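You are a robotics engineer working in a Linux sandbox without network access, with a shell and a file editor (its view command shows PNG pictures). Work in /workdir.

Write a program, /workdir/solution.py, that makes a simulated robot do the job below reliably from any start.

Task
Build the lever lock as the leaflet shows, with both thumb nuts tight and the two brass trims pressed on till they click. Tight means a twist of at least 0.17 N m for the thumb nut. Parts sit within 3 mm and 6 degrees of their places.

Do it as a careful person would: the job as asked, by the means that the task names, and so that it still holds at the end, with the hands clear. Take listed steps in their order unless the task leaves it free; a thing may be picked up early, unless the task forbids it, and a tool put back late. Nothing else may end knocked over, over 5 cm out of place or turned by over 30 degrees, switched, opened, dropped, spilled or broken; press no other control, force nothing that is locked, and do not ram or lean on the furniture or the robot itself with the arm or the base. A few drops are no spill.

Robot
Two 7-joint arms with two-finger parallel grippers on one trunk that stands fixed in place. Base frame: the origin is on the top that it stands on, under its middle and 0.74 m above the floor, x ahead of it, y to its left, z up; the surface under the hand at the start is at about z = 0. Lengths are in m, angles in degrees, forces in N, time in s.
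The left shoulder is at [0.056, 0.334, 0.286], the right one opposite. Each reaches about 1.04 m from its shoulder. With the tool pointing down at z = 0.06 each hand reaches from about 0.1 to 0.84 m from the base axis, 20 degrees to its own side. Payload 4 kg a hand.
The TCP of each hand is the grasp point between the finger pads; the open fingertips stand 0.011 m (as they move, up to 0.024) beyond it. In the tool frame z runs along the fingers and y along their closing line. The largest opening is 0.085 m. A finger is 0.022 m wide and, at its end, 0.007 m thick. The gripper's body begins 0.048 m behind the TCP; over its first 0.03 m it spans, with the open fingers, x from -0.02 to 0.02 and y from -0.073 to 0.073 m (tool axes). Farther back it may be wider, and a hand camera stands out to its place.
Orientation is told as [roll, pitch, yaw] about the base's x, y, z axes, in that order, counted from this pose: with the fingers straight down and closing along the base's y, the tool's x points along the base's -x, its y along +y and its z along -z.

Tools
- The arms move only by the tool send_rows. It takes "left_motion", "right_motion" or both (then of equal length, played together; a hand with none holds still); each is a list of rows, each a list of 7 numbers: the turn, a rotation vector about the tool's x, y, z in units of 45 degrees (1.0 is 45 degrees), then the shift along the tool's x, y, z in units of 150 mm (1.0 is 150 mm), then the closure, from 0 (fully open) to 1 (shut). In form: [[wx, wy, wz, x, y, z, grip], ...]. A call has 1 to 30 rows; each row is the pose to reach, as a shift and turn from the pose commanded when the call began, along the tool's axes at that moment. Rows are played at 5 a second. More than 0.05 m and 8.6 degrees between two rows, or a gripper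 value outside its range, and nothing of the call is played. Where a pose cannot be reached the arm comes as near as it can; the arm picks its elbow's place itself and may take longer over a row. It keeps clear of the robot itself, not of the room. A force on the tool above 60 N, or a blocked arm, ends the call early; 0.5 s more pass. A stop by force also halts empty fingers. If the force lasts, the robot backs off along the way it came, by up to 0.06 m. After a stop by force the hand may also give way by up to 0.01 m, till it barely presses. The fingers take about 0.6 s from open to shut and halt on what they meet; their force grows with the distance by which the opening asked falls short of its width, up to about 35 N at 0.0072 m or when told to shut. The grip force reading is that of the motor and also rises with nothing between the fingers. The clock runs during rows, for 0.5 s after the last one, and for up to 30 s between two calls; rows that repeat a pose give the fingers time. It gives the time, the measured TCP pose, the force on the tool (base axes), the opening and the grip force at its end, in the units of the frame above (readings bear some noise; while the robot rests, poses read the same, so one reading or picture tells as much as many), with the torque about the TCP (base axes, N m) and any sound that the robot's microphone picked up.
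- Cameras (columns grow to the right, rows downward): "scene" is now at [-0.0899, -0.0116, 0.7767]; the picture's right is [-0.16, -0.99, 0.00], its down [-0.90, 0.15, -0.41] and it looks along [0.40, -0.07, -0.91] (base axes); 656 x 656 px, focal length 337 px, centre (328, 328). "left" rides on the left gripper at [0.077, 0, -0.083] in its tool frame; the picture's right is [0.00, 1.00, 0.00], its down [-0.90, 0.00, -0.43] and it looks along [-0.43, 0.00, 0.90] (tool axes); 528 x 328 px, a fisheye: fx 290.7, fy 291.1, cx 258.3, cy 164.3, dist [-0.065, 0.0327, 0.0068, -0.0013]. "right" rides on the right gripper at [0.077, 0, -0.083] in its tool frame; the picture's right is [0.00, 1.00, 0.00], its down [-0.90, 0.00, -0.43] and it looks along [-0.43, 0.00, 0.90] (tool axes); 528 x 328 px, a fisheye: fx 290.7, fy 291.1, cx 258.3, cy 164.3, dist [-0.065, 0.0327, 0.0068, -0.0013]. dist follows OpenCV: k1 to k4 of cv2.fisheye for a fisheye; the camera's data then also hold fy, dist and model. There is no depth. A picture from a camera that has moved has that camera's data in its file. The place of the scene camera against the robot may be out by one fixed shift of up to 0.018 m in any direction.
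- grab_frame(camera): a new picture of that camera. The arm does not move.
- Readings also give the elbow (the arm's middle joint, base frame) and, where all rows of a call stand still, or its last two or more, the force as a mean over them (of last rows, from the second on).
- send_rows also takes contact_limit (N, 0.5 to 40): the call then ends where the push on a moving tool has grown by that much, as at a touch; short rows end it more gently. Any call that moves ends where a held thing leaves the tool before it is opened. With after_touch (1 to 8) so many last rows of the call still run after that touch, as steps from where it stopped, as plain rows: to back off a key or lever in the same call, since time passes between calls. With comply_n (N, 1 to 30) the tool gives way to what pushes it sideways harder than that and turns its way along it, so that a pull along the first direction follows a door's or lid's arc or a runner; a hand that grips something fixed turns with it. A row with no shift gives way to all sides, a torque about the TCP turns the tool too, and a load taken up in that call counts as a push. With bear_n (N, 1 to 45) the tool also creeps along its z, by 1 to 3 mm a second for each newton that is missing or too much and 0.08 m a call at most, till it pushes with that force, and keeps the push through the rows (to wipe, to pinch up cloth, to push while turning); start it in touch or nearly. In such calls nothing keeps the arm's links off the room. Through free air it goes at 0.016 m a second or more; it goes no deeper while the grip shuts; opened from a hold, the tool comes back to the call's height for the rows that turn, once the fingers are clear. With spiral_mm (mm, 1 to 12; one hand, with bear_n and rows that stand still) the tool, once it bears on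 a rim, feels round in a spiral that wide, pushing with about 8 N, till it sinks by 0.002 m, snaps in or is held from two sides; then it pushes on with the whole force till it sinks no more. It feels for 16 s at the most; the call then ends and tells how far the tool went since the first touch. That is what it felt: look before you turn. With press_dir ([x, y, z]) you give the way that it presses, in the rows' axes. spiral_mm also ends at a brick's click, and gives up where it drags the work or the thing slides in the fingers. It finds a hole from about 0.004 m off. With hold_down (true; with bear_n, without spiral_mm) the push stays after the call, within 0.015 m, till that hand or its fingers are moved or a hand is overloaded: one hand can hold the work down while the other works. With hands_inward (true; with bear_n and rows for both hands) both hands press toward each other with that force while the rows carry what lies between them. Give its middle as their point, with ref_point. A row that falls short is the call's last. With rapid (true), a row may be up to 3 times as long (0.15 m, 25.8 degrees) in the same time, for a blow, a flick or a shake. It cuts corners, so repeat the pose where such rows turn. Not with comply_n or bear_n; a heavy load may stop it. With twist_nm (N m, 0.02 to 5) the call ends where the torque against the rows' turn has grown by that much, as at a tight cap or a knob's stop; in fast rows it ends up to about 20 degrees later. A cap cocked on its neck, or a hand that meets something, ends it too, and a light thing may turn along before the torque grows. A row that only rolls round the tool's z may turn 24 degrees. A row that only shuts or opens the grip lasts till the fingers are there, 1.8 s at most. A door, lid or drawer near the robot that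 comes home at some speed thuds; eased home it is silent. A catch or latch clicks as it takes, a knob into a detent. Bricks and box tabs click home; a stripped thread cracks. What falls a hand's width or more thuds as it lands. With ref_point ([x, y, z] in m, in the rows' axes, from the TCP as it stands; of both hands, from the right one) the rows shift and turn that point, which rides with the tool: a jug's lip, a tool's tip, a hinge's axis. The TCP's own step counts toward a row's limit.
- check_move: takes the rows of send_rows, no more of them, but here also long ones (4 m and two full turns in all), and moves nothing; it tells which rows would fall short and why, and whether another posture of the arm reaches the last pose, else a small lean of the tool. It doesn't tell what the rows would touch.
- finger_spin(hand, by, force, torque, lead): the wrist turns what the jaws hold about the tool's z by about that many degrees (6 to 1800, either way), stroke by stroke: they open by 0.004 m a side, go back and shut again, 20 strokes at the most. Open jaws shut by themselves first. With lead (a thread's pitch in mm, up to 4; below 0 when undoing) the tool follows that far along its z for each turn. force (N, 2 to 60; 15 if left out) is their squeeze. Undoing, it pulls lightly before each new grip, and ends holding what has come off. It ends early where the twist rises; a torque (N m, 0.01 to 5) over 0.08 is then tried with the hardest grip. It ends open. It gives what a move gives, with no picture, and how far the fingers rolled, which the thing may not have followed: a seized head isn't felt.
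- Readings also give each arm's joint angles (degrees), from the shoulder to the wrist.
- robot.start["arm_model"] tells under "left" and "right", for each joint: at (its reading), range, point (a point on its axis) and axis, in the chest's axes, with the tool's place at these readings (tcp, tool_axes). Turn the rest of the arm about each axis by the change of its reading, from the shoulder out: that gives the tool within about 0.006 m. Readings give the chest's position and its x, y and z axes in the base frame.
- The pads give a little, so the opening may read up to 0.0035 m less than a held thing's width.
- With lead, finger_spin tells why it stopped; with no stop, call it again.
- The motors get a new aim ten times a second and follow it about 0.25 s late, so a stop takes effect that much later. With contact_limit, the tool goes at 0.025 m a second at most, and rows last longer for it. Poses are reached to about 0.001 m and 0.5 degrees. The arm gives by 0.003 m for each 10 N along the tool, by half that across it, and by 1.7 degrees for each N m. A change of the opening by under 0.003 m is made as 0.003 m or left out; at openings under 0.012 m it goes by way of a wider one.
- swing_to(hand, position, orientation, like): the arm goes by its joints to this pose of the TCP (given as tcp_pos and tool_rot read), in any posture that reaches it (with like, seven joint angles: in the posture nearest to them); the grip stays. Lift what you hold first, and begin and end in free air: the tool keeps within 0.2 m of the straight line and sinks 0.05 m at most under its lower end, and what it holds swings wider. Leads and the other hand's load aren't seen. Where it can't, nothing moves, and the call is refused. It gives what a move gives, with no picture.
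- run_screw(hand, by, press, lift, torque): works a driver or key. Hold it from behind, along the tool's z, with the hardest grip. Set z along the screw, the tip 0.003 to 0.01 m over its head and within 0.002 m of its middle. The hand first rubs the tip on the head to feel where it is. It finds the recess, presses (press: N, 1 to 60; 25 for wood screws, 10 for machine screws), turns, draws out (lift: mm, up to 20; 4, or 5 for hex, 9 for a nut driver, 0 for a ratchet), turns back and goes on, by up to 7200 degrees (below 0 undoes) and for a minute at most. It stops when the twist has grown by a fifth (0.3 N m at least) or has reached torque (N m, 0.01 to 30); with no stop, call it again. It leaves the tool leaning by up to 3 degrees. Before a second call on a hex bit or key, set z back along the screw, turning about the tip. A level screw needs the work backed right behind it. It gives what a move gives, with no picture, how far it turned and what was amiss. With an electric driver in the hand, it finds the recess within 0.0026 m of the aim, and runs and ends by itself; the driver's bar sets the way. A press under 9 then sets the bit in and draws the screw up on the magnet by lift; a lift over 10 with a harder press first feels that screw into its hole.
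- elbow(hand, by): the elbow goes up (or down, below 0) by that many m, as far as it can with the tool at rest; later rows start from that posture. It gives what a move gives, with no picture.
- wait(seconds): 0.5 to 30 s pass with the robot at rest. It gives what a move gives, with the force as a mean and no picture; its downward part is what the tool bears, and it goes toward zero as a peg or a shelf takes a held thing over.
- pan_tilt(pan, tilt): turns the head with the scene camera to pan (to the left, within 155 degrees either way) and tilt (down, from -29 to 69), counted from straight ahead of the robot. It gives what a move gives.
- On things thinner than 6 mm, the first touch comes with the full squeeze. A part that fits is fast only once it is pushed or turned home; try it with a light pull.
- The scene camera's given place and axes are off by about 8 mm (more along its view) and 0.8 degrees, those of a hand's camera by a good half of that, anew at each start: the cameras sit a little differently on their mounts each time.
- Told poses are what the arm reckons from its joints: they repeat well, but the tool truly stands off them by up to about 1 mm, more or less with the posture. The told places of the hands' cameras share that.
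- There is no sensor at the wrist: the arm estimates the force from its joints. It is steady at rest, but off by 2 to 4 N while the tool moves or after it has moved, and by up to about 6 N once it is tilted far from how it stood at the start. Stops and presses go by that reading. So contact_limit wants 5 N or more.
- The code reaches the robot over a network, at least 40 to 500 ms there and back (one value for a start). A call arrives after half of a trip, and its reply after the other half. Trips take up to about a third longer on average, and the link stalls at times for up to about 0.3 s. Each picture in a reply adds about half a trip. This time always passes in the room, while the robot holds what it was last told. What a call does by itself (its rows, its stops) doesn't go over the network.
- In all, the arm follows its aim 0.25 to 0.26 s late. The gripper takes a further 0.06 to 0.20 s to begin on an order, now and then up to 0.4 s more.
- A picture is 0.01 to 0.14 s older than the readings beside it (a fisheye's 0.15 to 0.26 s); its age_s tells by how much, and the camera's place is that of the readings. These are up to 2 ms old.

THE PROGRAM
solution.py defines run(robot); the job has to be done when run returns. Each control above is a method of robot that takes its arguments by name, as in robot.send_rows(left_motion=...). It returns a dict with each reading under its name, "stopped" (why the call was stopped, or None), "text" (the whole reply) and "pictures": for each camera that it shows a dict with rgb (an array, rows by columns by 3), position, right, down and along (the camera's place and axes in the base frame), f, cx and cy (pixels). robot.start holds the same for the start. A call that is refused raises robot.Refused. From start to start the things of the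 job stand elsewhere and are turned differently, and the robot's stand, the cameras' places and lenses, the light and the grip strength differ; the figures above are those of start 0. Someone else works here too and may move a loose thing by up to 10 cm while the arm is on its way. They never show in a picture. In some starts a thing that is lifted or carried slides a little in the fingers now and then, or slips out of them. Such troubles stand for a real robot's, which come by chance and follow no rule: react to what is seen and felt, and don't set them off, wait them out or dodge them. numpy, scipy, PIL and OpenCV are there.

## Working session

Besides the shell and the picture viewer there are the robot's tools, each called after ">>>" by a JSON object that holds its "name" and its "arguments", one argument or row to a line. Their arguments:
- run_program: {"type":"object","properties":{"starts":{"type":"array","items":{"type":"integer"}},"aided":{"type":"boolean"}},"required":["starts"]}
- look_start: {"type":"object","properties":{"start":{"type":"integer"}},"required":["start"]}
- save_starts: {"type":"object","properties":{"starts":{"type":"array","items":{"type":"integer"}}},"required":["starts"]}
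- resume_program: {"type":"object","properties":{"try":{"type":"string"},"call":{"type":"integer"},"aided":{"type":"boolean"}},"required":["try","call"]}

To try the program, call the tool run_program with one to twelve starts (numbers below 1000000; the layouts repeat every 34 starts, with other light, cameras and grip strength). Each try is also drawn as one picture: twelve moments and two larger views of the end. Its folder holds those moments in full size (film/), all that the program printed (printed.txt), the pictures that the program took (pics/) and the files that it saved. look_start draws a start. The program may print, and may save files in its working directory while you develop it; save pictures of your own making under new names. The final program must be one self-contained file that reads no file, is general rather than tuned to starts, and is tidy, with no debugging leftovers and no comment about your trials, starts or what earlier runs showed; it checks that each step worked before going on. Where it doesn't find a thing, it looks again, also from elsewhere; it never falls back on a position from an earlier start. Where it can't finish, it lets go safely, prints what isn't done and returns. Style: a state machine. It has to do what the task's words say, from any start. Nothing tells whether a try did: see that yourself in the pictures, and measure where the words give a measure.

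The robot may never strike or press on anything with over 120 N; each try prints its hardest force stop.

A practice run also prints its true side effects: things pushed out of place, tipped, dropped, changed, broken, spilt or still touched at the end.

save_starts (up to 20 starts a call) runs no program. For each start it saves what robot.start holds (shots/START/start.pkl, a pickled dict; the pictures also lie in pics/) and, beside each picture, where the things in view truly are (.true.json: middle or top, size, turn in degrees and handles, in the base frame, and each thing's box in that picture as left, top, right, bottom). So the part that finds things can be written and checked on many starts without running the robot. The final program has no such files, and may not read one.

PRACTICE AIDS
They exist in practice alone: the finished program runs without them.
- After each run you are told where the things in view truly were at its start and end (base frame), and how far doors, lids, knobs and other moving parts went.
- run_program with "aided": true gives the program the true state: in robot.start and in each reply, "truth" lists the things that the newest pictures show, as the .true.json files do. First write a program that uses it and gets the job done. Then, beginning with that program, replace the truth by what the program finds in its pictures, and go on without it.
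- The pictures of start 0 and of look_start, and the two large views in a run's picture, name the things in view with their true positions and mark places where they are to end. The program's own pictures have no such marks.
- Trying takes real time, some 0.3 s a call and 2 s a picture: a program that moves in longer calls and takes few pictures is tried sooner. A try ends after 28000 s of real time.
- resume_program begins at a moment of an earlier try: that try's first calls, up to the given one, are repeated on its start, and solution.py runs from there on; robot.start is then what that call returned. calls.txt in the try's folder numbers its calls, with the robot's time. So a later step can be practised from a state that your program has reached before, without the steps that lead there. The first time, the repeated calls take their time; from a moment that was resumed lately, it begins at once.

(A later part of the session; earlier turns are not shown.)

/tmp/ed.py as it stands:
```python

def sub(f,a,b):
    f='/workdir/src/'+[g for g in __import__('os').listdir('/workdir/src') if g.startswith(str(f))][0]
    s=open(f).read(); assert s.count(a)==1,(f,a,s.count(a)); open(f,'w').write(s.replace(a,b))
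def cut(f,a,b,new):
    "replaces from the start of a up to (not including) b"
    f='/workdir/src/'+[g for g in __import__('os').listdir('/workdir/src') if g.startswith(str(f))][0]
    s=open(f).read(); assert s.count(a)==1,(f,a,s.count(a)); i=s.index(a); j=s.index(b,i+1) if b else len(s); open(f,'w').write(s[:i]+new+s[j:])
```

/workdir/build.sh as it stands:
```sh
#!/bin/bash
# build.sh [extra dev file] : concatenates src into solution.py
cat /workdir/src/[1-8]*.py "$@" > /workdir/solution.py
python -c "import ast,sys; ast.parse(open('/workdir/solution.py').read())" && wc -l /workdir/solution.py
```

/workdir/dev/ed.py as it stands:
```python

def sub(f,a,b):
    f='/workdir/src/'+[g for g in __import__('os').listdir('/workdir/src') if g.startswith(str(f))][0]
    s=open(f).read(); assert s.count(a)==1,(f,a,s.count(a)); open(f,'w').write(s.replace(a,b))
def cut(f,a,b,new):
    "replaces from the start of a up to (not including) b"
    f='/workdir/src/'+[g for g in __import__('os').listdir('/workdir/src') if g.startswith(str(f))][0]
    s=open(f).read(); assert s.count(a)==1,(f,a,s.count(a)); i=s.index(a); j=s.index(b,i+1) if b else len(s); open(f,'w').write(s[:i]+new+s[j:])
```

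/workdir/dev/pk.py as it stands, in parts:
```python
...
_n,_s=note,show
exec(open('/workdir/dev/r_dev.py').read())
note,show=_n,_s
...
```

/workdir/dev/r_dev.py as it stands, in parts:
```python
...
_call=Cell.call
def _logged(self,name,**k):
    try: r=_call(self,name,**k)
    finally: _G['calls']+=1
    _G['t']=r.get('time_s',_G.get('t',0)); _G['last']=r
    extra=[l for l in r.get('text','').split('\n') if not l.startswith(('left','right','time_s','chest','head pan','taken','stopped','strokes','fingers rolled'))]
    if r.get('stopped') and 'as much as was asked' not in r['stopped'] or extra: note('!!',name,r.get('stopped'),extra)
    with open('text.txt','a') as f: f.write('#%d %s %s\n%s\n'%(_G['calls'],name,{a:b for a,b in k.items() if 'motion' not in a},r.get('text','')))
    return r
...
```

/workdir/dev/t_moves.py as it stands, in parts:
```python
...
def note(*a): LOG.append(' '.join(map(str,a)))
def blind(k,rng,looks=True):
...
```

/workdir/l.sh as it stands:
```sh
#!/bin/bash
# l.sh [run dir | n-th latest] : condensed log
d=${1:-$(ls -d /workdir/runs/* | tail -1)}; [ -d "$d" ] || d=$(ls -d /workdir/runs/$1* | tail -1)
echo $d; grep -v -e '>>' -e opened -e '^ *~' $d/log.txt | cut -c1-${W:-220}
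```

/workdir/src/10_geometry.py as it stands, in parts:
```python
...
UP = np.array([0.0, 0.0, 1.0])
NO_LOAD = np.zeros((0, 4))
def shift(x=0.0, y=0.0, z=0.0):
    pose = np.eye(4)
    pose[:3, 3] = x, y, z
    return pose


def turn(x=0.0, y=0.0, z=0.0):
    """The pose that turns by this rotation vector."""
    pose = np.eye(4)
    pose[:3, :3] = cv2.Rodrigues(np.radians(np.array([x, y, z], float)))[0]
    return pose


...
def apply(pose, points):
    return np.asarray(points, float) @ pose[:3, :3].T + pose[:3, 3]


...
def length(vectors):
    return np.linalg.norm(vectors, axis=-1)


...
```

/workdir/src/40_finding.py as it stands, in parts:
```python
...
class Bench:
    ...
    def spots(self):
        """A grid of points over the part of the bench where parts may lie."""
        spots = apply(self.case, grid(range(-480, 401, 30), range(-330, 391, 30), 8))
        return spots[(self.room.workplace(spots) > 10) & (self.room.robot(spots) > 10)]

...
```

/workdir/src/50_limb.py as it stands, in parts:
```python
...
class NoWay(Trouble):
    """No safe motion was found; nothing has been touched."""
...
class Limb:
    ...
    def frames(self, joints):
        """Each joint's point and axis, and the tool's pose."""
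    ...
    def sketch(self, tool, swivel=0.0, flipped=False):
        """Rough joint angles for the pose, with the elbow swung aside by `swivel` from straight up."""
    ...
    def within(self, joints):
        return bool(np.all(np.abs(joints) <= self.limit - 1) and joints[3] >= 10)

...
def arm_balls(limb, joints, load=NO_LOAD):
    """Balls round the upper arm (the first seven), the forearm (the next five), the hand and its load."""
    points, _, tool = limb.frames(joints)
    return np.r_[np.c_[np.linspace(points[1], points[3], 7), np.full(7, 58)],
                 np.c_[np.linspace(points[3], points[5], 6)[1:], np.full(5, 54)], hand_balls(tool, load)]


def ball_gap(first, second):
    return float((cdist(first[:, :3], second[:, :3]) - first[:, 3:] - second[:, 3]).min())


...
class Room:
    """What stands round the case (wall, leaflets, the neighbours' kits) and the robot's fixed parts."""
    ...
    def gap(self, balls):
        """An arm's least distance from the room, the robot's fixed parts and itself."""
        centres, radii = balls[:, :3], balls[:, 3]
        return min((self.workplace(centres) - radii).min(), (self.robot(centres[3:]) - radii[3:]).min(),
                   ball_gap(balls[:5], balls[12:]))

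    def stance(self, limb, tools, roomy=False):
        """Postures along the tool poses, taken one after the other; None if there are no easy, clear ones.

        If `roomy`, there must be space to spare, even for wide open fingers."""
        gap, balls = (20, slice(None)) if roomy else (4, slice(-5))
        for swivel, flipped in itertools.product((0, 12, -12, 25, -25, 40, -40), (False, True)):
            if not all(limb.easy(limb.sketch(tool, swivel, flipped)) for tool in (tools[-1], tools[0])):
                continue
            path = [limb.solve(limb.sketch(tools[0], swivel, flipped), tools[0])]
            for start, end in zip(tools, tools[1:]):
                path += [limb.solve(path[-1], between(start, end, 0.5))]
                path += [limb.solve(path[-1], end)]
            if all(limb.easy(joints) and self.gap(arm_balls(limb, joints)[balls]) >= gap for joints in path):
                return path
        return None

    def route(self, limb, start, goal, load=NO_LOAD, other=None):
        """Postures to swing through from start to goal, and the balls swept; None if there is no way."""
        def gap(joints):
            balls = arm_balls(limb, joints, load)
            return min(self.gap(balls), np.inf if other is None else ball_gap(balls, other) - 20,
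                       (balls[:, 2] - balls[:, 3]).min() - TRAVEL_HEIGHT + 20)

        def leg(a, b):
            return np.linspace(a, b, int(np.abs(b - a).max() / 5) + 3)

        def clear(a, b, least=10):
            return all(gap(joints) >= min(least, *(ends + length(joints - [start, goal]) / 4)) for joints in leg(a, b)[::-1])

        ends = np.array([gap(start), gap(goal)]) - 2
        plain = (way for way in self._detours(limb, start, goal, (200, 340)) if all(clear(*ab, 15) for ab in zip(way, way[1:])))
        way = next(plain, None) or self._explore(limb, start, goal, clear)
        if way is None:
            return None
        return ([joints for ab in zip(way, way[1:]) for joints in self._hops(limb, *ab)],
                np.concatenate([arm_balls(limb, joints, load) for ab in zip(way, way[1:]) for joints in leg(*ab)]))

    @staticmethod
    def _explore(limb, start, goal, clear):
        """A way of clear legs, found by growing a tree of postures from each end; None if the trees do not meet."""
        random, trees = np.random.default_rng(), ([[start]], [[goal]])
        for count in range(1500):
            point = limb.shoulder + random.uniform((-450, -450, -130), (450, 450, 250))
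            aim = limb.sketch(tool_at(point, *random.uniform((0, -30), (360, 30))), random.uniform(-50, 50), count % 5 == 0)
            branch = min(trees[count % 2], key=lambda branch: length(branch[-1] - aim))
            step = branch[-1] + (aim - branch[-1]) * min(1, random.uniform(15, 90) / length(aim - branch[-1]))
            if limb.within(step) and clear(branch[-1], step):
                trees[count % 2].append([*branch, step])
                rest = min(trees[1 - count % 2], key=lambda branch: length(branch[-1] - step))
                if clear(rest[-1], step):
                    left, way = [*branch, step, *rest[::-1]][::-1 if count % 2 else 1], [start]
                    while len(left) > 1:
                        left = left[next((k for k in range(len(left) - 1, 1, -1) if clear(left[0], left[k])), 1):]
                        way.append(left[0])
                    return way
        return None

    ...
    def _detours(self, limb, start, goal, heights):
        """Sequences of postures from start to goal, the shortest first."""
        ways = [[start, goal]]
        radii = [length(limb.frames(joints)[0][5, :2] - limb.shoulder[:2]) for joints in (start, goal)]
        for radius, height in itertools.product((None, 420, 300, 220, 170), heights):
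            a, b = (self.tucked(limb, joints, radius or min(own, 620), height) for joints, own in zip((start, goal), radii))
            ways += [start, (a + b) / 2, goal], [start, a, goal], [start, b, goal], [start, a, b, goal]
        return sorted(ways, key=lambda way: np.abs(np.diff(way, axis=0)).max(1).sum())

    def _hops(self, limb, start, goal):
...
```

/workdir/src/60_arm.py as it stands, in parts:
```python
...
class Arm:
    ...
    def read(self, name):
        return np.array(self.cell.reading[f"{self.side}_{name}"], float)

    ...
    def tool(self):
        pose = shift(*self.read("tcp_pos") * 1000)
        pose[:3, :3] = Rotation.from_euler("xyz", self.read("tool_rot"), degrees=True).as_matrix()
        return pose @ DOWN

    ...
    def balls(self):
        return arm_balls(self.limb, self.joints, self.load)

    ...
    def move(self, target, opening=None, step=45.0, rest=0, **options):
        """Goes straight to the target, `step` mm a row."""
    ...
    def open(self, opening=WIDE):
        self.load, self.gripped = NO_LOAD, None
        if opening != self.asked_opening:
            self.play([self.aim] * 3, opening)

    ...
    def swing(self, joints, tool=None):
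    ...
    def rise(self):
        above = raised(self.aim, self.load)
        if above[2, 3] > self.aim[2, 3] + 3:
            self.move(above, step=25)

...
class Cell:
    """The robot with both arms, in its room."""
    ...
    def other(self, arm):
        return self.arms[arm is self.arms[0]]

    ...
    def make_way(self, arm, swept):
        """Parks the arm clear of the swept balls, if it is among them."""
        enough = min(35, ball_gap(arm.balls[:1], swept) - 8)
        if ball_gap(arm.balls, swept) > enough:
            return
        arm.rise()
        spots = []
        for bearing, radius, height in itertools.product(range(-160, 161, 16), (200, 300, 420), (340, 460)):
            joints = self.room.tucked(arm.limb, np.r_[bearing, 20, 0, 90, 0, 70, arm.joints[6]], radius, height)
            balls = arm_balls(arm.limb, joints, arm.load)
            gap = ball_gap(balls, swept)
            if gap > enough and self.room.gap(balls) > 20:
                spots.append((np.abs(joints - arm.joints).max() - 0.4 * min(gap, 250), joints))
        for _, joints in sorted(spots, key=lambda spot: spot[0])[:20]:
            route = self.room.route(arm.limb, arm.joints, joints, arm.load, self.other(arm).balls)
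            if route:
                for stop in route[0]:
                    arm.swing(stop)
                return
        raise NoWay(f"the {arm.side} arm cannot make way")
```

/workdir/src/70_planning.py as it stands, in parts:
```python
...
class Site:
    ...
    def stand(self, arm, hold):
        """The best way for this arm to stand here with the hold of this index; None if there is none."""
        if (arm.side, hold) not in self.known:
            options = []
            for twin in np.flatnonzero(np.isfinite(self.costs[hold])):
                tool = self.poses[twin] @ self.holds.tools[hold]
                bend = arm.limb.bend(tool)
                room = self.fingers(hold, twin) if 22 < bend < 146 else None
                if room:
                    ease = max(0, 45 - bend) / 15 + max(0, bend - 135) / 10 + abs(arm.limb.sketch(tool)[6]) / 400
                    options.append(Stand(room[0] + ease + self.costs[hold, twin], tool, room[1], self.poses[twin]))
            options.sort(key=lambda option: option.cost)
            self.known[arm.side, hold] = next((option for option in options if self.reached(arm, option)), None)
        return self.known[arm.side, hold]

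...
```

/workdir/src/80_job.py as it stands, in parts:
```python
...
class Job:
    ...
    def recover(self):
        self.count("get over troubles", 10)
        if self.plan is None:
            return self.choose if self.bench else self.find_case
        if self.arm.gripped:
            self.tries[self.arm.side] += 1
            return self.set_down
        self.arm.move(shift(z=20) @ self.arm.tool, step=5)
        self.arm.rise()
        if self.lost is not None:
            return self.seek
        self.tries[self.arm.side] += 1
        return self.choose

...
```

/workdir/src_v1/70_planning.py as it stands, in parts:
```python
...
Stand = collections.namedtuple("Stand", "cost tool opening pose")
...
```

```bash
cd /workdir && python - <<'E'
exec(open('/workdir/dev/ed.py').read())
sub(50,'for swivel, flipped in itertools.product((0, 12, -12, 25, -25, 40, -40), (False, True)):','for flipped, swivel in itertools.product((False, True), (0, 12, -12, 25, -25, 40, -40)):')
sub(50,'def route(self, limb, start, goal, load=NO_LOAD, other=None):','def route(self, limb, start, goal, load=NO_LOAD, other=None, effort=2500):')
sub(50,'self._explore(limb, start, goal, clear)','self._explore(limb, start, goal, clear, effort)')
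sub(50,'def _explore(limb, start, goal, clear):','def _explore(limb, start, goal, clear, effort):')
sub(50,'''        for count in range(1500):
            point = limb.shoulder + random.uniform((-450, -450, -130), (450, 450, 250))
''','''        for count in range(effort):
            point = limb.shoulder + apply(turn(z=random.uniform(0, 360)), random.uniform((80, 0, -130), (480, 0, 280)))
''')
sub(50,'(200, 340)) if all','(200, 340, 480)) if all')
sub(50,'(None, 420, 300, 220, 170), heights','(None, 420, 300, 220, 170, 130), heights')
sub(50,'''            ways += [start, (a + b) / 2, goal], [start, a, goal], [start, b, goal], [start, a, b, goal]
        return sorted(ways,''','''            ways += [start, (a + b) / 2, goal], [start, a, goal], [start, b, goal], [start, a, b, goal]
        return sorted((way for way in ways if all(map(limb.within, way[1:-1]))),''')
sub(50,'''key=lambda way: np.abs(np.diff(way, axis=0)).max(1).sum())''','''
                      key=lambda way: np.abs(np.diff(way, axis=0)).max(1).sum())''')
sub(50,'way[1:-1]))), \n','way[1:-1]))),\n')
sub(70,'''ease = max(0, 45 - bend) / 15 + max(0, bend - 135) / 10 + abs(arm.limb.sketch(tool)[6]) / 400''',
'''roll = abs(arm.limb.sketch(tool)[6])
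                    ease = max(0, 45 - bend) / 15 + max(0, bend - 135) / 10 + roll / 400 + max(0, roll - 150) / 20''')
cut(60,'        for _, joints in sorted(spots',None,'''        spots = [joints for _, joints in sorted(spots, key=lambda spot: spot[0])]
        for joints, effort in (*zip(spots[:20], itertools.repeat(0)), *zip(spots[:9:4], itertools.repeat(1000))):
            route = self.room.route(arm.limb, arm.joints, joints, arm.load, self.other(arm).balls, effort)
            if route:
                for stop in route[0]:
                    arm.swing(stop)
                return
        raise NoWay(f"the {arm.side} arm cannot make way")

    def stand_back(self, point):
        """Takes each arm away from the point and from the other arm, as far as that can be done."""
        for arm in self.arms:
            with contextlib.suppress(NoWay):
                self.make_way(arm, np.r_[[[*point, 200]], self.other(arm).balls[4:] + (0, 0, 0, 60)])
''')
sub(60,'''                spots.append((np.abs(joints - arm.joints).max() - 0.4 * min(gap, 250), joints))''',
'''                behind = any(self.room.gap(arm_balls(arm.limb, share)) < 0 for share in np.linspace(joints, [0, *joints[1:]], 12))
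                spots.append((np.abs(joints - arm.joints).max() - 0.4 * min(gap, 250) + 150 * behind, joints))''')
E
export OMP_NUM_THREADS=1; (timeout 575 python dev/t_moves.py 10 20 33 13 15 12 0 1 5 31 > /tmp/a.txt 2>&1 &) ; timeout 570 python dev/t_moves.py 18 23 32 14 17 21 25 26 27 > /tmp/b.txt 2>&1; sleep 30; cat /tmp/a.txt /tmp/b.txt | sort -n | cut -c1-300
```

```text
0 46s hops 8.5 21 | 
1 28s hops 9.7 20 | 
5 57s hops 8.4 17 | 
10 26s hops 7.6 17 | 
12 38s hops 7.6 14 | follower: high
13 55s hops 7.0 14 | latch bolt: high | snib: high | sleeve: high | round trim: approach the left arm cannot make way
14 55s hops 8.5 21 | latch bolt: high
15 51s hops 7.8 14 | 
17 33s hops 7.5 17 | 
18 48s hops 9.0 18 | 
20 54s hops 7.2 12 | yellow lever: approach the left arm cannot make way | purple lever: approach the left hand finds no way there
21 27s hops 8.4 15 | 
23 115s hops 7.1 12 | 
25 19s hops 6.8 14 | dead bolt: high
26 33s hops 7.2 12 | round trim: high
27 52s hops 7.1 16 | dead bolt: high
31 57s hops 9.1 23 | 
32 69s hops 7.8 23 | 
33 29s hops 7.1 18 | latch bolt: high
```

```bash
cd /workdir && cat > /tmp/k.py <<'E'
import sys; sys.argv=['x']; __name__='x'
exec(open('/workdir/dev/t_moves.py').read())
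_m=Cell.make_way
def mw(self,arm,swept):
    o=self.other(arm); q0=arm.joints
    try:
        _m(self,arm,swept)
        if np.abs(q0-arm.joints).max()>1 and abs(arm.joints[0])>110: print('parked',arm.side,q0.round(),'->',arm.joints.round(),arm.tool[:3,3].round(),'other',o.joints.round(),o.tool[:3,3].round(),'end',swept[-1].round())
    except NoWay:
        print('CANNOT',arm.side,arm.limb.shoulder.round(),arm.joints.round(),arm.tool[:3,3].round(),'other',o.limb.shoulder.round(),o.joints.round(),o.tool[:3,3].round(),'gap now',ball_gap(arm.balls,o.balls),'shoulder gap',ball_gap(arm.balls[:1],swept),'end',swept[-1].round(), 'case',self.room.back[:3,3].round()); raise
Cell.make_way=mw
_r=Room.route
def route(self,limb,start,goal,load=NO_LOAD,other=None,effort=2500):
    r=_r(self,limb,start,goal,load,other,effort)
    if r is None and other is None: print('FAIL',start.round(),goal.round(),limb.frames(start)[2][:3,3].round(),limb.frames(goal)[2][:3,3].round())
    return r
Room.route=route
for K_ in (20,13): blind(K_,np.random.default_rng(K_))
E
OMP_NUM_THREADS=1 python /tmp/k.py
```

```text
CANNOT left [ 60. 330. 286.] [ 16.  -1.  -0. 102.   0.  80. -48.] [348. 245. 340.] other [  60. -330.  286.] [ 23.  39.  -0.  64.  13.  68. -57.] [ 653. -142.  240.] gap now 309.7576706990253 shoulder gap 142.08759218814612 end [279. 194.  38.  26.] case [-410.    7.    0.]
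parked left [ 16.  -1.  -0. 102.   0.  80. -48.] -> [144.  -1.  -0. 102.   0.  80. -48.] [-184.  156.  340.] other [ 13.  50.  -0.  52.  11.  67. -46.] [ 743. -232.  190.] end [271. 139.  38.  26.]
20 43s hops 7.0 12 | yellow lever: approach the left arm cannot make way
parked right [ 115.    3.    0.  130.   10.   59. -151.] -> [ 128.  -15.    0.  113.    0.   82. -151.] [ -65. -174.  340.] other [ -96.   15.    0.   83.   -0.   82. -119.] [ 19. 748. 340.] end [ 167. -169.   29.   26.]
CANNOT left [ 60. 330. 286.] [ 32.  -1.  -0. 102.   0.  80.   1.] [313. 169. 340.] other [  60. -330.  286.] [ 60.  21. -31. 110.  28.  41. -47.] [141. 113. 190.] gap now 59.043737382319605 shoulder gap 15.664413648045922 end [-51. 320.  26.  26.] case [  90. -193.    0.]
13 60s hops 7.0 14 | latch bolt: high | snib: high | sleeve: high | round trim: approach the left arm cannot make way
```

```bash
cd /workdir && python - <<'E'
exec(open('/workdir/dev/ed.py').read())
sub(60,'(200, 300, 420), (340, 460)):','(130, 200, 300, 420, 560), (340, 480)):')
sub(60,'''            if gap > enough and self.room.gap(balls) > 20:''','''            if gap > enough and self.room.gap(balls) > 20 and arm.limb.within(joints):''')
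sub(70,'''                    options.append(Stand(''','''                    ease += max(0, 280 - length(tool[:2, 3] - arm.limb.shoulder[:2] * (1, -1))) / 100
                    options.append(Stand(''')
sub(80,'''        self.arm.move(shift(z=20) @ self.arm.tool, step=5)
        self.arm.rise()
''','''        self.arm.move(shift(z=20) @ self.arm.tool, step=5)
        self.arm.rise()
        if self.tries["get over troubles"] > 1:
            self.cell.stand_back(self.bench.case[:3, 3] + 200 * UP)
''')
E
export OMP_NUM_THREADS=1; (timeout 575 python dev/t_moves.py 20 33 > /tmp/a.txt 2>&1 &) ; timeout 570 python dev/t_moves.py 13 30 > /tmp/b.txt 2>&1; sleep 10; cat /tmp/a.txt /tmp/b.txt | sort -n | cut -c1-300
python - <<'E'
s=open('/workdir/dev/r_dev.py').read()
s=s.replace("""    try: r=_call(self,name,**k)
    finally:""","""    try: r=_call(self,name,**k)
    except NoWay as e: note('REFUSED',name,e,{a:np.round(b,3).tolist() if a!='hand' else b for a,b in k.items() if 'motion' not in a}); raise
    finally:""")
open('/workdir/dev/r_dev.py','w').write(s)
E
./build.sh dev/r_dev.py
```

```text
13 74s hops 7.7 15 | latch bolt: high | sleeve: high | round trim: approach the left arm cannot make way
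20 46s hops 6.9 12 | yellow lever: approach the left arm cannot make way
30 62s hops 8.6 21 | 
33 34s hops 7.1 18 | latch bolt: high
2377 /workdir/solution.py
```

>>> {"name": "run_program", "arguments": {
  "starts": [102,104,106,108,115,130]
}}

```text
start 102: the program ran to its end; ended at 106 s after 20 calls; force stops 0; side effects: none; picture: runs/024_start102/film.png
truly, at the start (base frame, m): latch bolt middle [0.24, 0.137, 0.009], turned 92.0 degrees; latch spring middle [0.387, -0.128, 0.007], turned -140.0 degrees; latch follower middle [0.075, 0.079, 0.011], turned 70.0 degrees; snib slide middle [0.507, 0.227, 0.01], turned -31.0 degrees; dead bolt middle [0.188, 0.255, 0.012], turned 172.0 degrees; red lever plate middle [0.481, -0.111, 0.018], turned -90.0 degrees; blue lever plate middle [0.425, -0.205, 0.018], turned -90.0 degrees; yellow lever plate middle [0.481, -0.017, 0.018], turned -90.0 degrees; green lever plate middle [0.425, -0.017, 0.018], turned -90.0 degrees; purple lever plate middle [0.425, -0.111, 0.018], turned -90.0 degrees; key barrel middle [0.16, -0.083, 0.011], turned 5.0 degrees; spacer sleeve middle [0.316, -0.475, 0.013], turned 48.0 degrees; spacer sleeve middle [0.217, -0.212, 0.013], turned 175.0 degrees; clear lock plate middle [0.224, -0.339, 0.009], turned 146.0 degrees; spindle knob middle [0.507, -0.376, 0.012], turned 145.0 degrees; lever key middle [0.452, -0.298, 0.044], turned -94.0 degrees
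truly, at the end (base frame, m): latch bolt middle [0.24, 0.137, 0.009], turned 92.0 degrees; latch spring middle [0.387, -0.128, 0.007], turned -140.0 degrees; latch follower middle [0.075, 0.079, 0.011], turned 70.0 degrees; snib slide middle [0.507, 0.227, 0.01], turned -31.0 degrees; dead bolt middle [0.188, 0.255, 0.012], turned 172.0 degrees; red lever plate middle [0.481, -0.111, 0.018], turned -90.0 degrees; blue lever plate middle [0.425, -0.205, 0.018], turned -90.0 degrees; yellow lever plate middle [0.481, -0.017, 0.018], turned -90.0 degrees; green lever plate middle [0.425, -0.017, 0.018], turned -90.0 degrees; purple lever plate middle [0.425, -0.111, 0.018], turned -90.0 degrees; key barrel middle [0.16, -0.083, 0.011], turned 5.0 degrees; spacer sleeve middle [0.316, -0.475, 0.013], turned 48.0 degrees; spacer sleeve middle [0.217, -0.212, 0.013], turned 175.0 degrees; clear lock plate middle [0.224, -0.339, 0.009], turned 146.0 degrees; spindle knob middle [0.507, -0.376, 0.012], turned 145.0 degrees; lever key middle [0.452, -0.298, 0.044], turned -94.0 degrees
spring: too many tries to find a way to take it
Not done: spring, latch bolt, snib, follower, dead bolt, red lever, blue lever, yellow lever, green lever, purple lever, sleeve, sleeve, key barrel, clear plate, thumb nut, thumb nut, oval trim, round trim, key, knob

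start 104: the program ran to its end; ended at 2032 s after 847 calls; force stops 0; side effects: none; picture: runs/024_start104/film.png
truly, at the start (base frame, m): latch bolt middle [0.336, 0.681, 0.009], turned -82.0 degrees; latch spring middle [0.311, -0.039, 0.007], turned -52.0 degrees; latch follower middle [0.147, 0.608, 0.011], turned 153.0 degrees; snib slide middle [0.306, 0.585, 0.01], turned -100.0 degrees; dead bolt middle [0.244, 0.516, 0.012], turned -32.0 degrees; red lever plate middle [0.417, 0.334, 0.018], turned -89.0 degrees; blue lever plate middle [0.362, 0.239, 0.018], turned -89.0 degrees; yellow lever plate middle [0.415, 0.428, 0.018], turned -89.0 degrees; green lever plate middle [0.359, 0.427, 0.018], turned -89.0 degrees; purple lever plate middle [0.361, 0.333, 0.018], turned -89.0 degrees; key barrel middle [0.411, 0.689, 0.011], turned -50.0 degrees; spacer sleeve middle [0.2, 0.176, 0.013], turned -156.0 degrees; spacer sleeve middle [0.26, 0.237, 0.013], turned 113.0 degrees; clear lock plate middle [0.084, 0.167, 0.009], turned 1.0 degrees; spindle knob middle [0.503, 0.092, 0.034], turned -1.0 degrees; lever key middle [0.408, 0.144, 0.044], turned -84.0 degrees
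truly, at the end (base frame, m): latch bolt middle [0.274, 0.372, 0.031], turned -90.0 degrees; latch spring middle [0.278, 0.29, 0.029], turned -90.0 degrees; latch follower middle [0.245, 0.315, 0.033], turned -90.0 degrees; snib slide middle [0.212, 0.265, 0.032], turned -91.0 degrees; dead bolt middle [0.235, 0.385, 0.034], turned -90.0 degrees; red lever plate middle [0.235, 0.367, 0.028], turned -90.0 degrees; blue lever plate middle [0.235, 0.367, 0.032], turned -90.0 degrees; yellow lever plate middle [0.235, 0.368, 0.036], turned -90.0 degrees; green lever plate middle [0.235, 0.368, 0.04], turned -90.0 degrees; purple lever plate middle [0.235, 0.368, 0.044], turned -90.0 degrees; key barrel middle [0.209, 0.362, 0.033], turned -90.0 degrees; spacer sleeve middle [0.204, 0.396, 0.035], turned -82.0 degrees; spacer sleeve middle [0.255, 0.28, 0.035], turned 127.0 degrees; clear lock plate middle [0.243, 0.34, 0.056], turned -90.0 degrees; spindle knob middle [0.503, 0.092, 0.034], turned -1.0 degrees; lever key middle [0.408, 0.144, 0.044], turned -84.0 degrees
follower: it slipped out of the right hand
round trim: it did not click
round trim: too many tries to search the bench
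Not done: round trim, key, knob

start 106: the program ran to its end; ended at 1490 s after 660 calls; force stops 0; side effects: none; picture: runs/024_start106/film.png
truly, at the start (base frame, m): latch bolt middle [0.293, -0.191, 0.009], turned 6.0 degrees; latch spring middle [0.304, 0.064, 0.007], turned -159.0 degrees; latch follower middle [0.542, 0.034, 0.011], turned -46.0 degrees; snib slide middle [0.251, 0.049, 0.01], turned -152.0 degrees; dead bolt middle [0.055, 0.189, 0.012], turned 97.0 degrees; red lever plate middle [0.4, 0.184, 0.018], turned 0.0 degrees; blue lever plate middle [0.494, 0.127, 0.018], turned 0.0 degrees; yellow lever plate middle [0.306, 0.184, 0.018], turned 0.0 degrees; green lever plate middle [0.306, 0.128, 0.018], turned 0.0 degrees; purple lever plate middle [0.4, 0.128, 0.018], turned 0.0 degrees; key barrel middle [0.216, -0.048, 0.011], turned -64.0 degrees; spacer sleeve middle [0.694, 0.001, 0.013], turned 20.0 degrees; spacer sleeve middle [0.564, -0.04, 0.013], turned -8.0 degrees; clear lock plate middle [0.613, -0.169, 0.009], turned -135.0 degrees; spindle knob middle [0.693, 0.28, 0.034], turned -45.0 degrees; lever key middle [0.63, 0.165, 0.044], turned -1.0 degrees
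truly, at the end (base frame, m): latch bolt middle [0.378, 0.024, 0.031], turned 0.0 degrees; latch spring middle [0.461, 0.028, 0.029], turned 180.0 degrees; latch follower middle [0.435, -0.005, 0.033], turned -1.0 degrees; snib slide middle [0.485, -0.039, 0.032], turned 0.0 degrees; dead bolt middle [0.365, -0.015, 0.034], turned 0.0 degrees; blue lever plate middle [0.383, -0.015, 0.032], turned 0.0 degrees; yellow lever plate middle [0.383, -0.015, 0.036], turned 0.0 degrees; green lever plate middle [0.383, -0.015, 0.04], turned 0.0 degrees; purple lever plate middle [0.383, -0.015, 0.044], turned 0.0 degrees; key barrel middle [0.388, -0.041, 0.033], turned -1.0 degrees; spacer sleeve middle [0.469, 0.005, 0.035], turned 43.0 degrees; spacer sleeve middle [0.354, -0.047, 0.035], turned -4.0 degrees; clear lock plate middle [0.41, -0.007, 0.056], turned 0.0 degrees; spindle knob middle [0.438, -0.015, 0.059], turned -96.0 degrees; lever key middle [0.389, -0.041, 0.058], turned -1.0 degrees; thumb nut middle [0.354, -0.047, 0.058], turned 14.0 degrees
yellow lever: the left arm cannot make way
The lock is built.

start 108: the program ran to its end; ended at 1365 s after 646 calls; force stops 0; side effects: none; picture: runs/024_start108/film.png
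truly, at the start (base frame, m): latch bolt middle [0.317, 0.114, 0.009], turned -136.0 degrees; latch spring middle [0.355, -0.352, 0.007], turned -131.0 degrees; latch follower middle [0.116, 0.233, 0.011], turned 59.0 degrees; snib slide middle [0.277, 0.015, 0.01], turned 146.0 degrees; dead bolt middle [0.103, 0.171, 0.012], turned -4.0 degrees; red lever plate middle [0.484, -0.112, 0.018], turned -94.0 degrees; blue lever plate middle [0.421, -0.201, 0.018], turned -94.0 degrees; yellow lever plate middle [0.492, -0.018, 0.018], turned -94.0 degrees; green lever plate middle [0.436, -0.014, 0.018], turned -94.0 degrees; purple lever plate middle [0.428, -0.108, 0.018], turned -94.0 degrees; key barrel middle [0.222, 0.11, 0.011], turned -39.0 degrees; spacer sleeve middle [0.173, -0.122, 0.013], turned 64.0 degrees; spacer sleeve middle [0.363, -0.236, 0.013], turned -58.0 degrees; clear lock plate middle [0.216, -0.391, 0.009], turned -126.0 degrees; spindle knob middle [0.458, -0.48, 0.034], turned -22.0 degrees; lever key middle [0.471, -0.315, 0.044], turned -90.0 degrees
truly, at the end (base frame, m): latch bolt middle [0.324, -0.077, 0.031], turned -90.0 degrees; latch spring middle [0.328, -0.161, 0.029], turned -90.0 degrees; latch follower middle [0.295, -0.135, 0.033], turned -87.0 degrees; snib slide middle [0.261, -0.186, 0.032], turned -90.0 degrees; dead bolt middle [0.285, -0.064, 0.034], turned -90.0 degrees; red lever plate middle [0.284, -0.083, 0.028], turned -90.0 degrees; blue lever plate middle [0.285, -0.083, 0.032], turned -90.0 degrees; yellow lever plate middle [0.285, -0.083, 0.036], turned -90.0 degrees; green lever plate middle [0.285, -0.082, 0.04], turned -90.0 degrees; purple lever plate middle [0.285, -0.083, 0.044], turned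 -90.0 degrees; key barrel middle [0.259, -0.088, 0.033], turned -90.0 degrees; spacer sleeve middle [0.305, -0.17, 0.035], turned 46.0 degrees; spacer sleeve middle [0.253, -0.053, 0.035], turned -57.0 degrees; clear lock plate middle [0.293, -0.109, 0.056], turned -90.0 degrees; spindle knob middle [0.458, -0.48, 0.034], turned -22.0 degrees; lever key middle [0.259, -0.088, 0.058], turned -90.0 degrees
follower: swing_to was refused: it found no way there; nothing moved
follower: swing_to was refused: it found no way there; nothing moved
key: there is no place to set it down
Not done: key, knob

start 115: the program ran to its end; ended at 1631 s after 731 calls; force stops 0; side effects: none; picture: runs/024_start115/film.png
truly, at the start (base frame, m): latch bolt middle [0.209, 0.486, 0.009], turned 153.0 degrees; latch spring middle [0.38, -0.025, 0.007], turned 22.0 degrees; latch follower middle [0.237, 0.301, 0.011], turned 171.0 degrees; snib slide middle [0.081, 0.237, 0.01], turned 114.0 degrees; dead bolt middle [0.349, 0.314, 0.012], turned -4.0 degrees; red lever plate middle [0.382, 0.129, 0.018], turned -90.0 degrees; blue lever plate middle [0.327, 0.035, 0.018], turned -90.0 degrees; yellow lever plate middle [0.382, 0.223, 0.018], turned -90.0 degrees; green lever plate middle [0.326, 0.223, 0.018], turned -90.0 degrees; purple lever plate middle [0.326, 0.129, 0.018], turned -90.0 degrees; key barrel middle [0.263, 0.363, 0.011], turned -67.0 degrees; spacer sleeve middle [0.021, 0.083, 0.013], turned -117.0 degrees; spacer sleeve middle [0.384, -0.092, 0.021], turned -43.0 degrees; clear lock plate middle [0.154, -0.175, 0.009], turned -90.0 degrees; spindle knob middle [0.476, -0.17, 0.034], turned -29.0 degrees; lever key middle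 [0.364, -0.121, 0.044], turned -90.0 degrees
truly, at the end (base frame, m): latch bolt middle [0.224, 0.123, 0.031], turned -90.0 degrees; latch spring middle [0.228, 0.04, 0.029], turned -90.0 degrees; latch follower middle [0.195, 0.066, 0.033], turned -88.0 degrees; snib slide middle [0.162, 0.015, 0.032], turned -90.0 degrees; dead bolt middle [0.185, 0.136, 0.034], turned -90.0 degrees; red lever plate middle [0.185, 0.117, 0.028], turned -90.0 degrees; blue lever plate middle [0.185, 0.118, 0.032], turned -91.0 degrees; yellow lever plate middle [0.186, 0.117, 0.036], turned -90.0 degrees; green lever plate middle [0.185, 0.117, 0.04], turned -90.0 degrees; purple lever plate middle [0.185, 0.118, 0.044], turned -91.0 degrees; key barrel middle [0.16, 0.112, 0.033], turned -90.0 degrees; spacer sleeve middle [0.205, 0.03, 0.035], turned -132.0 degrees; spacer sleeve middle [0.153, 0.146, 0.035], turned -16.0 degrees; clear lock plate middle [0.194, 0.091, 0.056], turned -90.0 degrees; spindle knob middle [0.185, 0.062, 0.059], turned 8.0 degrees; lever key middle [0.16, 0.112, 0.058], turned -90.0 degrees
round trim: the left arm cannot make way
round trim: the left arm cannot make way
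The lock is built.

start 130: the program ran to its end; ended at 1615 s after 693 calls; force stops 0; side effects: none; picture: runs/024_start130/film.png
truly, at the start (base frame, m): latch bolt middle [0.218, 0.053, 0.009], turned 77.0 degrees; latch spring middle [0.28, 0.051, 0.007], turned -44.0 degrees; latch follower middle [0.208, -0.062, 0.011], turned 142.0 degrees; snib slide middle [0.138, 0.178, 0.01], turned -120.0 degrees; dead bolt middle [0.282, -0.086, 0.012], turned 80.0 degrees; red lever plate middle [0.427, 0.191, 0.018], turned 5.0 degrees; blue lever plate middle [0.525, 0.143, 0.018], turned 5.0 degrees; yellow lever plate middle [0.333, 0.183, 0.018], turned 5.0 degrees; green lever plate middle [0.338, 0.128, 0.018], turned 5.0 degrees; purple lever plate middle [0.431, 0.135, 0.018], turned 5.0 degrees; key barrel middle [0.045, 0.118, 0.011], turned -26.0 degrees; spacer sleeve middle [0.683, 0.256, 0.013], turned -132.0 degrees; spacer sleeve middle [0.539, -0.039, 0.013], turned 117.0 degrees; clear lock plate middle [0.709, -0.093, 0.009], turned -52.0 degrees; spindle knob middle [0.715, 0.071, 0.034], turned 78.0 degrees; lever key middle [0.619, 0.175, 0.044], turned 1.0 degrees
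truly, at the end (base frame, m): latch bolt middle [0.378, 0.024, 0.031], turned 0.0 degrees; latch spring middle [0.46, 0.028, 0.029], turned 0.0 degrees; latch follower middle [0.435, -0.005, 0.033], turned 0.0 degrees; snib slide middle [0.485, -0.039, 0.032], turned 0.0 degrees; dead bolt middle [0.365, -0.015, 0.034], turned 0.0 degrees; green lever plate middle [0.383, -0.015, 0.04], turned 0.0 degrees; purple lever plate middle [0.383, -0.015, 0.044], turned 0.0 degrees; key barrel middle [0.389, -0.041, 0.033], turned 0.0 degrees; spacer sleeve middle [0.47, 0.005, 0.035], turned -139.0 degrees; clear lock plate middle [0.411, -0.007, 0.056], turned 0.0 degrees; spindle knob middle [0.438, -0.015, 0.059], turned 90.0 degrees; lever key middle [0.389, -0.041, 0.058], turned 0.0 degrees; thumb nut middle [0.47, 0.005, 0.058], turned 16.0 degrees; thumb nut middle [0.354, -0.047, 0.058], turned -122.0 degrees; knob rose middle [0.439, -0.015, 0.055], turned 48.0 degrees; keyhole shield middle [0.389, -0.045, 0.055], turned -3.0 degrees
oval trim: the fingers did not close on it
The lock is built.
```

```bash
cd /workdir; for s in 102 104; do W=170 ./l.sh runs/024_start$s | grep -v ' held \[' | grep -v '~' | tail -$([ $s = 102 ] && echo 20 || echo 48); done
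```

```text
runs/024_start102
2 14s case [293.18 -109.70 0.48] -90.11 0.71
2 14s cpu 20.46
4 28s scan 621 221 ['lever board', 'key board', 'spring', 'snib', 'follower', 'dead bolt', 'red lever', 'blue lever', 'key', 'knob']
6 40s scan 400 140 ['snib', 'follower', 'dead bolt']
8 55s scan 260 128 []
8 55s cpu 21.49
8 55s plan spring right 12.03 False 36.00 36.00 6.01 3.07
8 55s cpu 8.08
11 76s close look 0.71 [-3.13 0.18 -0.00] [-0.00 0.00 -3.95]
14 84s scan 60 59 []
16 88s scan 58 58 []
16 88s plan spring right 12.02 False 36.00 36.00 6.01 3.07
19 102s close look 0.69 [-4.23 1.04 0.00] [-0.00 -0.00 -3.22]
19 102s TROUBLE approach too many tries to find a way to take it
743 1768s scan 59 17 ['round trim']
745 1774s scan 42 9 ['round trim']
747 1778s scan 33 9 ['round trim']
750 1787s scan 24 8 ['round trim']
754 1799s scan 16 7 ['round trim']
757 1805s scan 9 3 ['round trim']
760 1814s scan 6 3 ['round trim']
762 1819s scan 3 1 ['round trim']
762 1819s cpu 10.93
764 1823s scan 636 124 ['round trim']
766 1827s scan 512 133 ['round trim']
768 1832s scan 379 128 ['round trim']
770 1836s scan 251 64 ['round trim']
772 1840s scan 187 60 ['round trim']
774 1843s scan 127 39 ['round trim']
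776 1847s scan 88 23 ['round trim']
778 1852s scan 65 24 ['round trim']
780 1856s scan 41 20 ['round trim']
782 1862s scan 21 11 ['round trim']
784 1866s scan 10 5 ['round trim']
786 1871s scan 5 4 ['round trim']
788 1876s scan 636 64 ['round trim']
790 1881s scan 572 67 ['round trim']
792 1885s scan 505 61 ['round trim']
794 1890s scan 444 61 ['round trim']
796 1894s scan 383 50 ['round trim']
798 1898s scan 333 48 ['round trim']
800 1903s scan 285 44 ['round trim']
802 1907s scan 241 32 ['round trim']
805 1925s scan 209 34 ['round trim']
807 1930s scan 175 28 ['round trim']
809 1935s scan 147 19 ['round trim']
812 1942s scan 128 17 ['round trim']
814 1948s scan 111 20 ['round trim']
816 1953s scan 91 19 ['round trim']
818 1958s scan 72 17 ['round trim']
822 1969s scan 55 16 ['round trim']
825 1976s scan 39 12 ['round trim']
827 1980s scan 27 6 ['round trim']
833 1997s scan 21 5 ['round trim']
836 2004s scan 16 5 ['round trim']
839 2014s scan 11 5 ['round trim']
841 2019s scan 6 1 ['round trim']
843 2023s scan 5 1 ['round trim']
845 2027s scan 4 1 ['round trim']
847 2032s scan 3 1 ['round trim']
847 2032s cpu 17.61
847 2032s TROUBLE seek too many tries to search the bench
```

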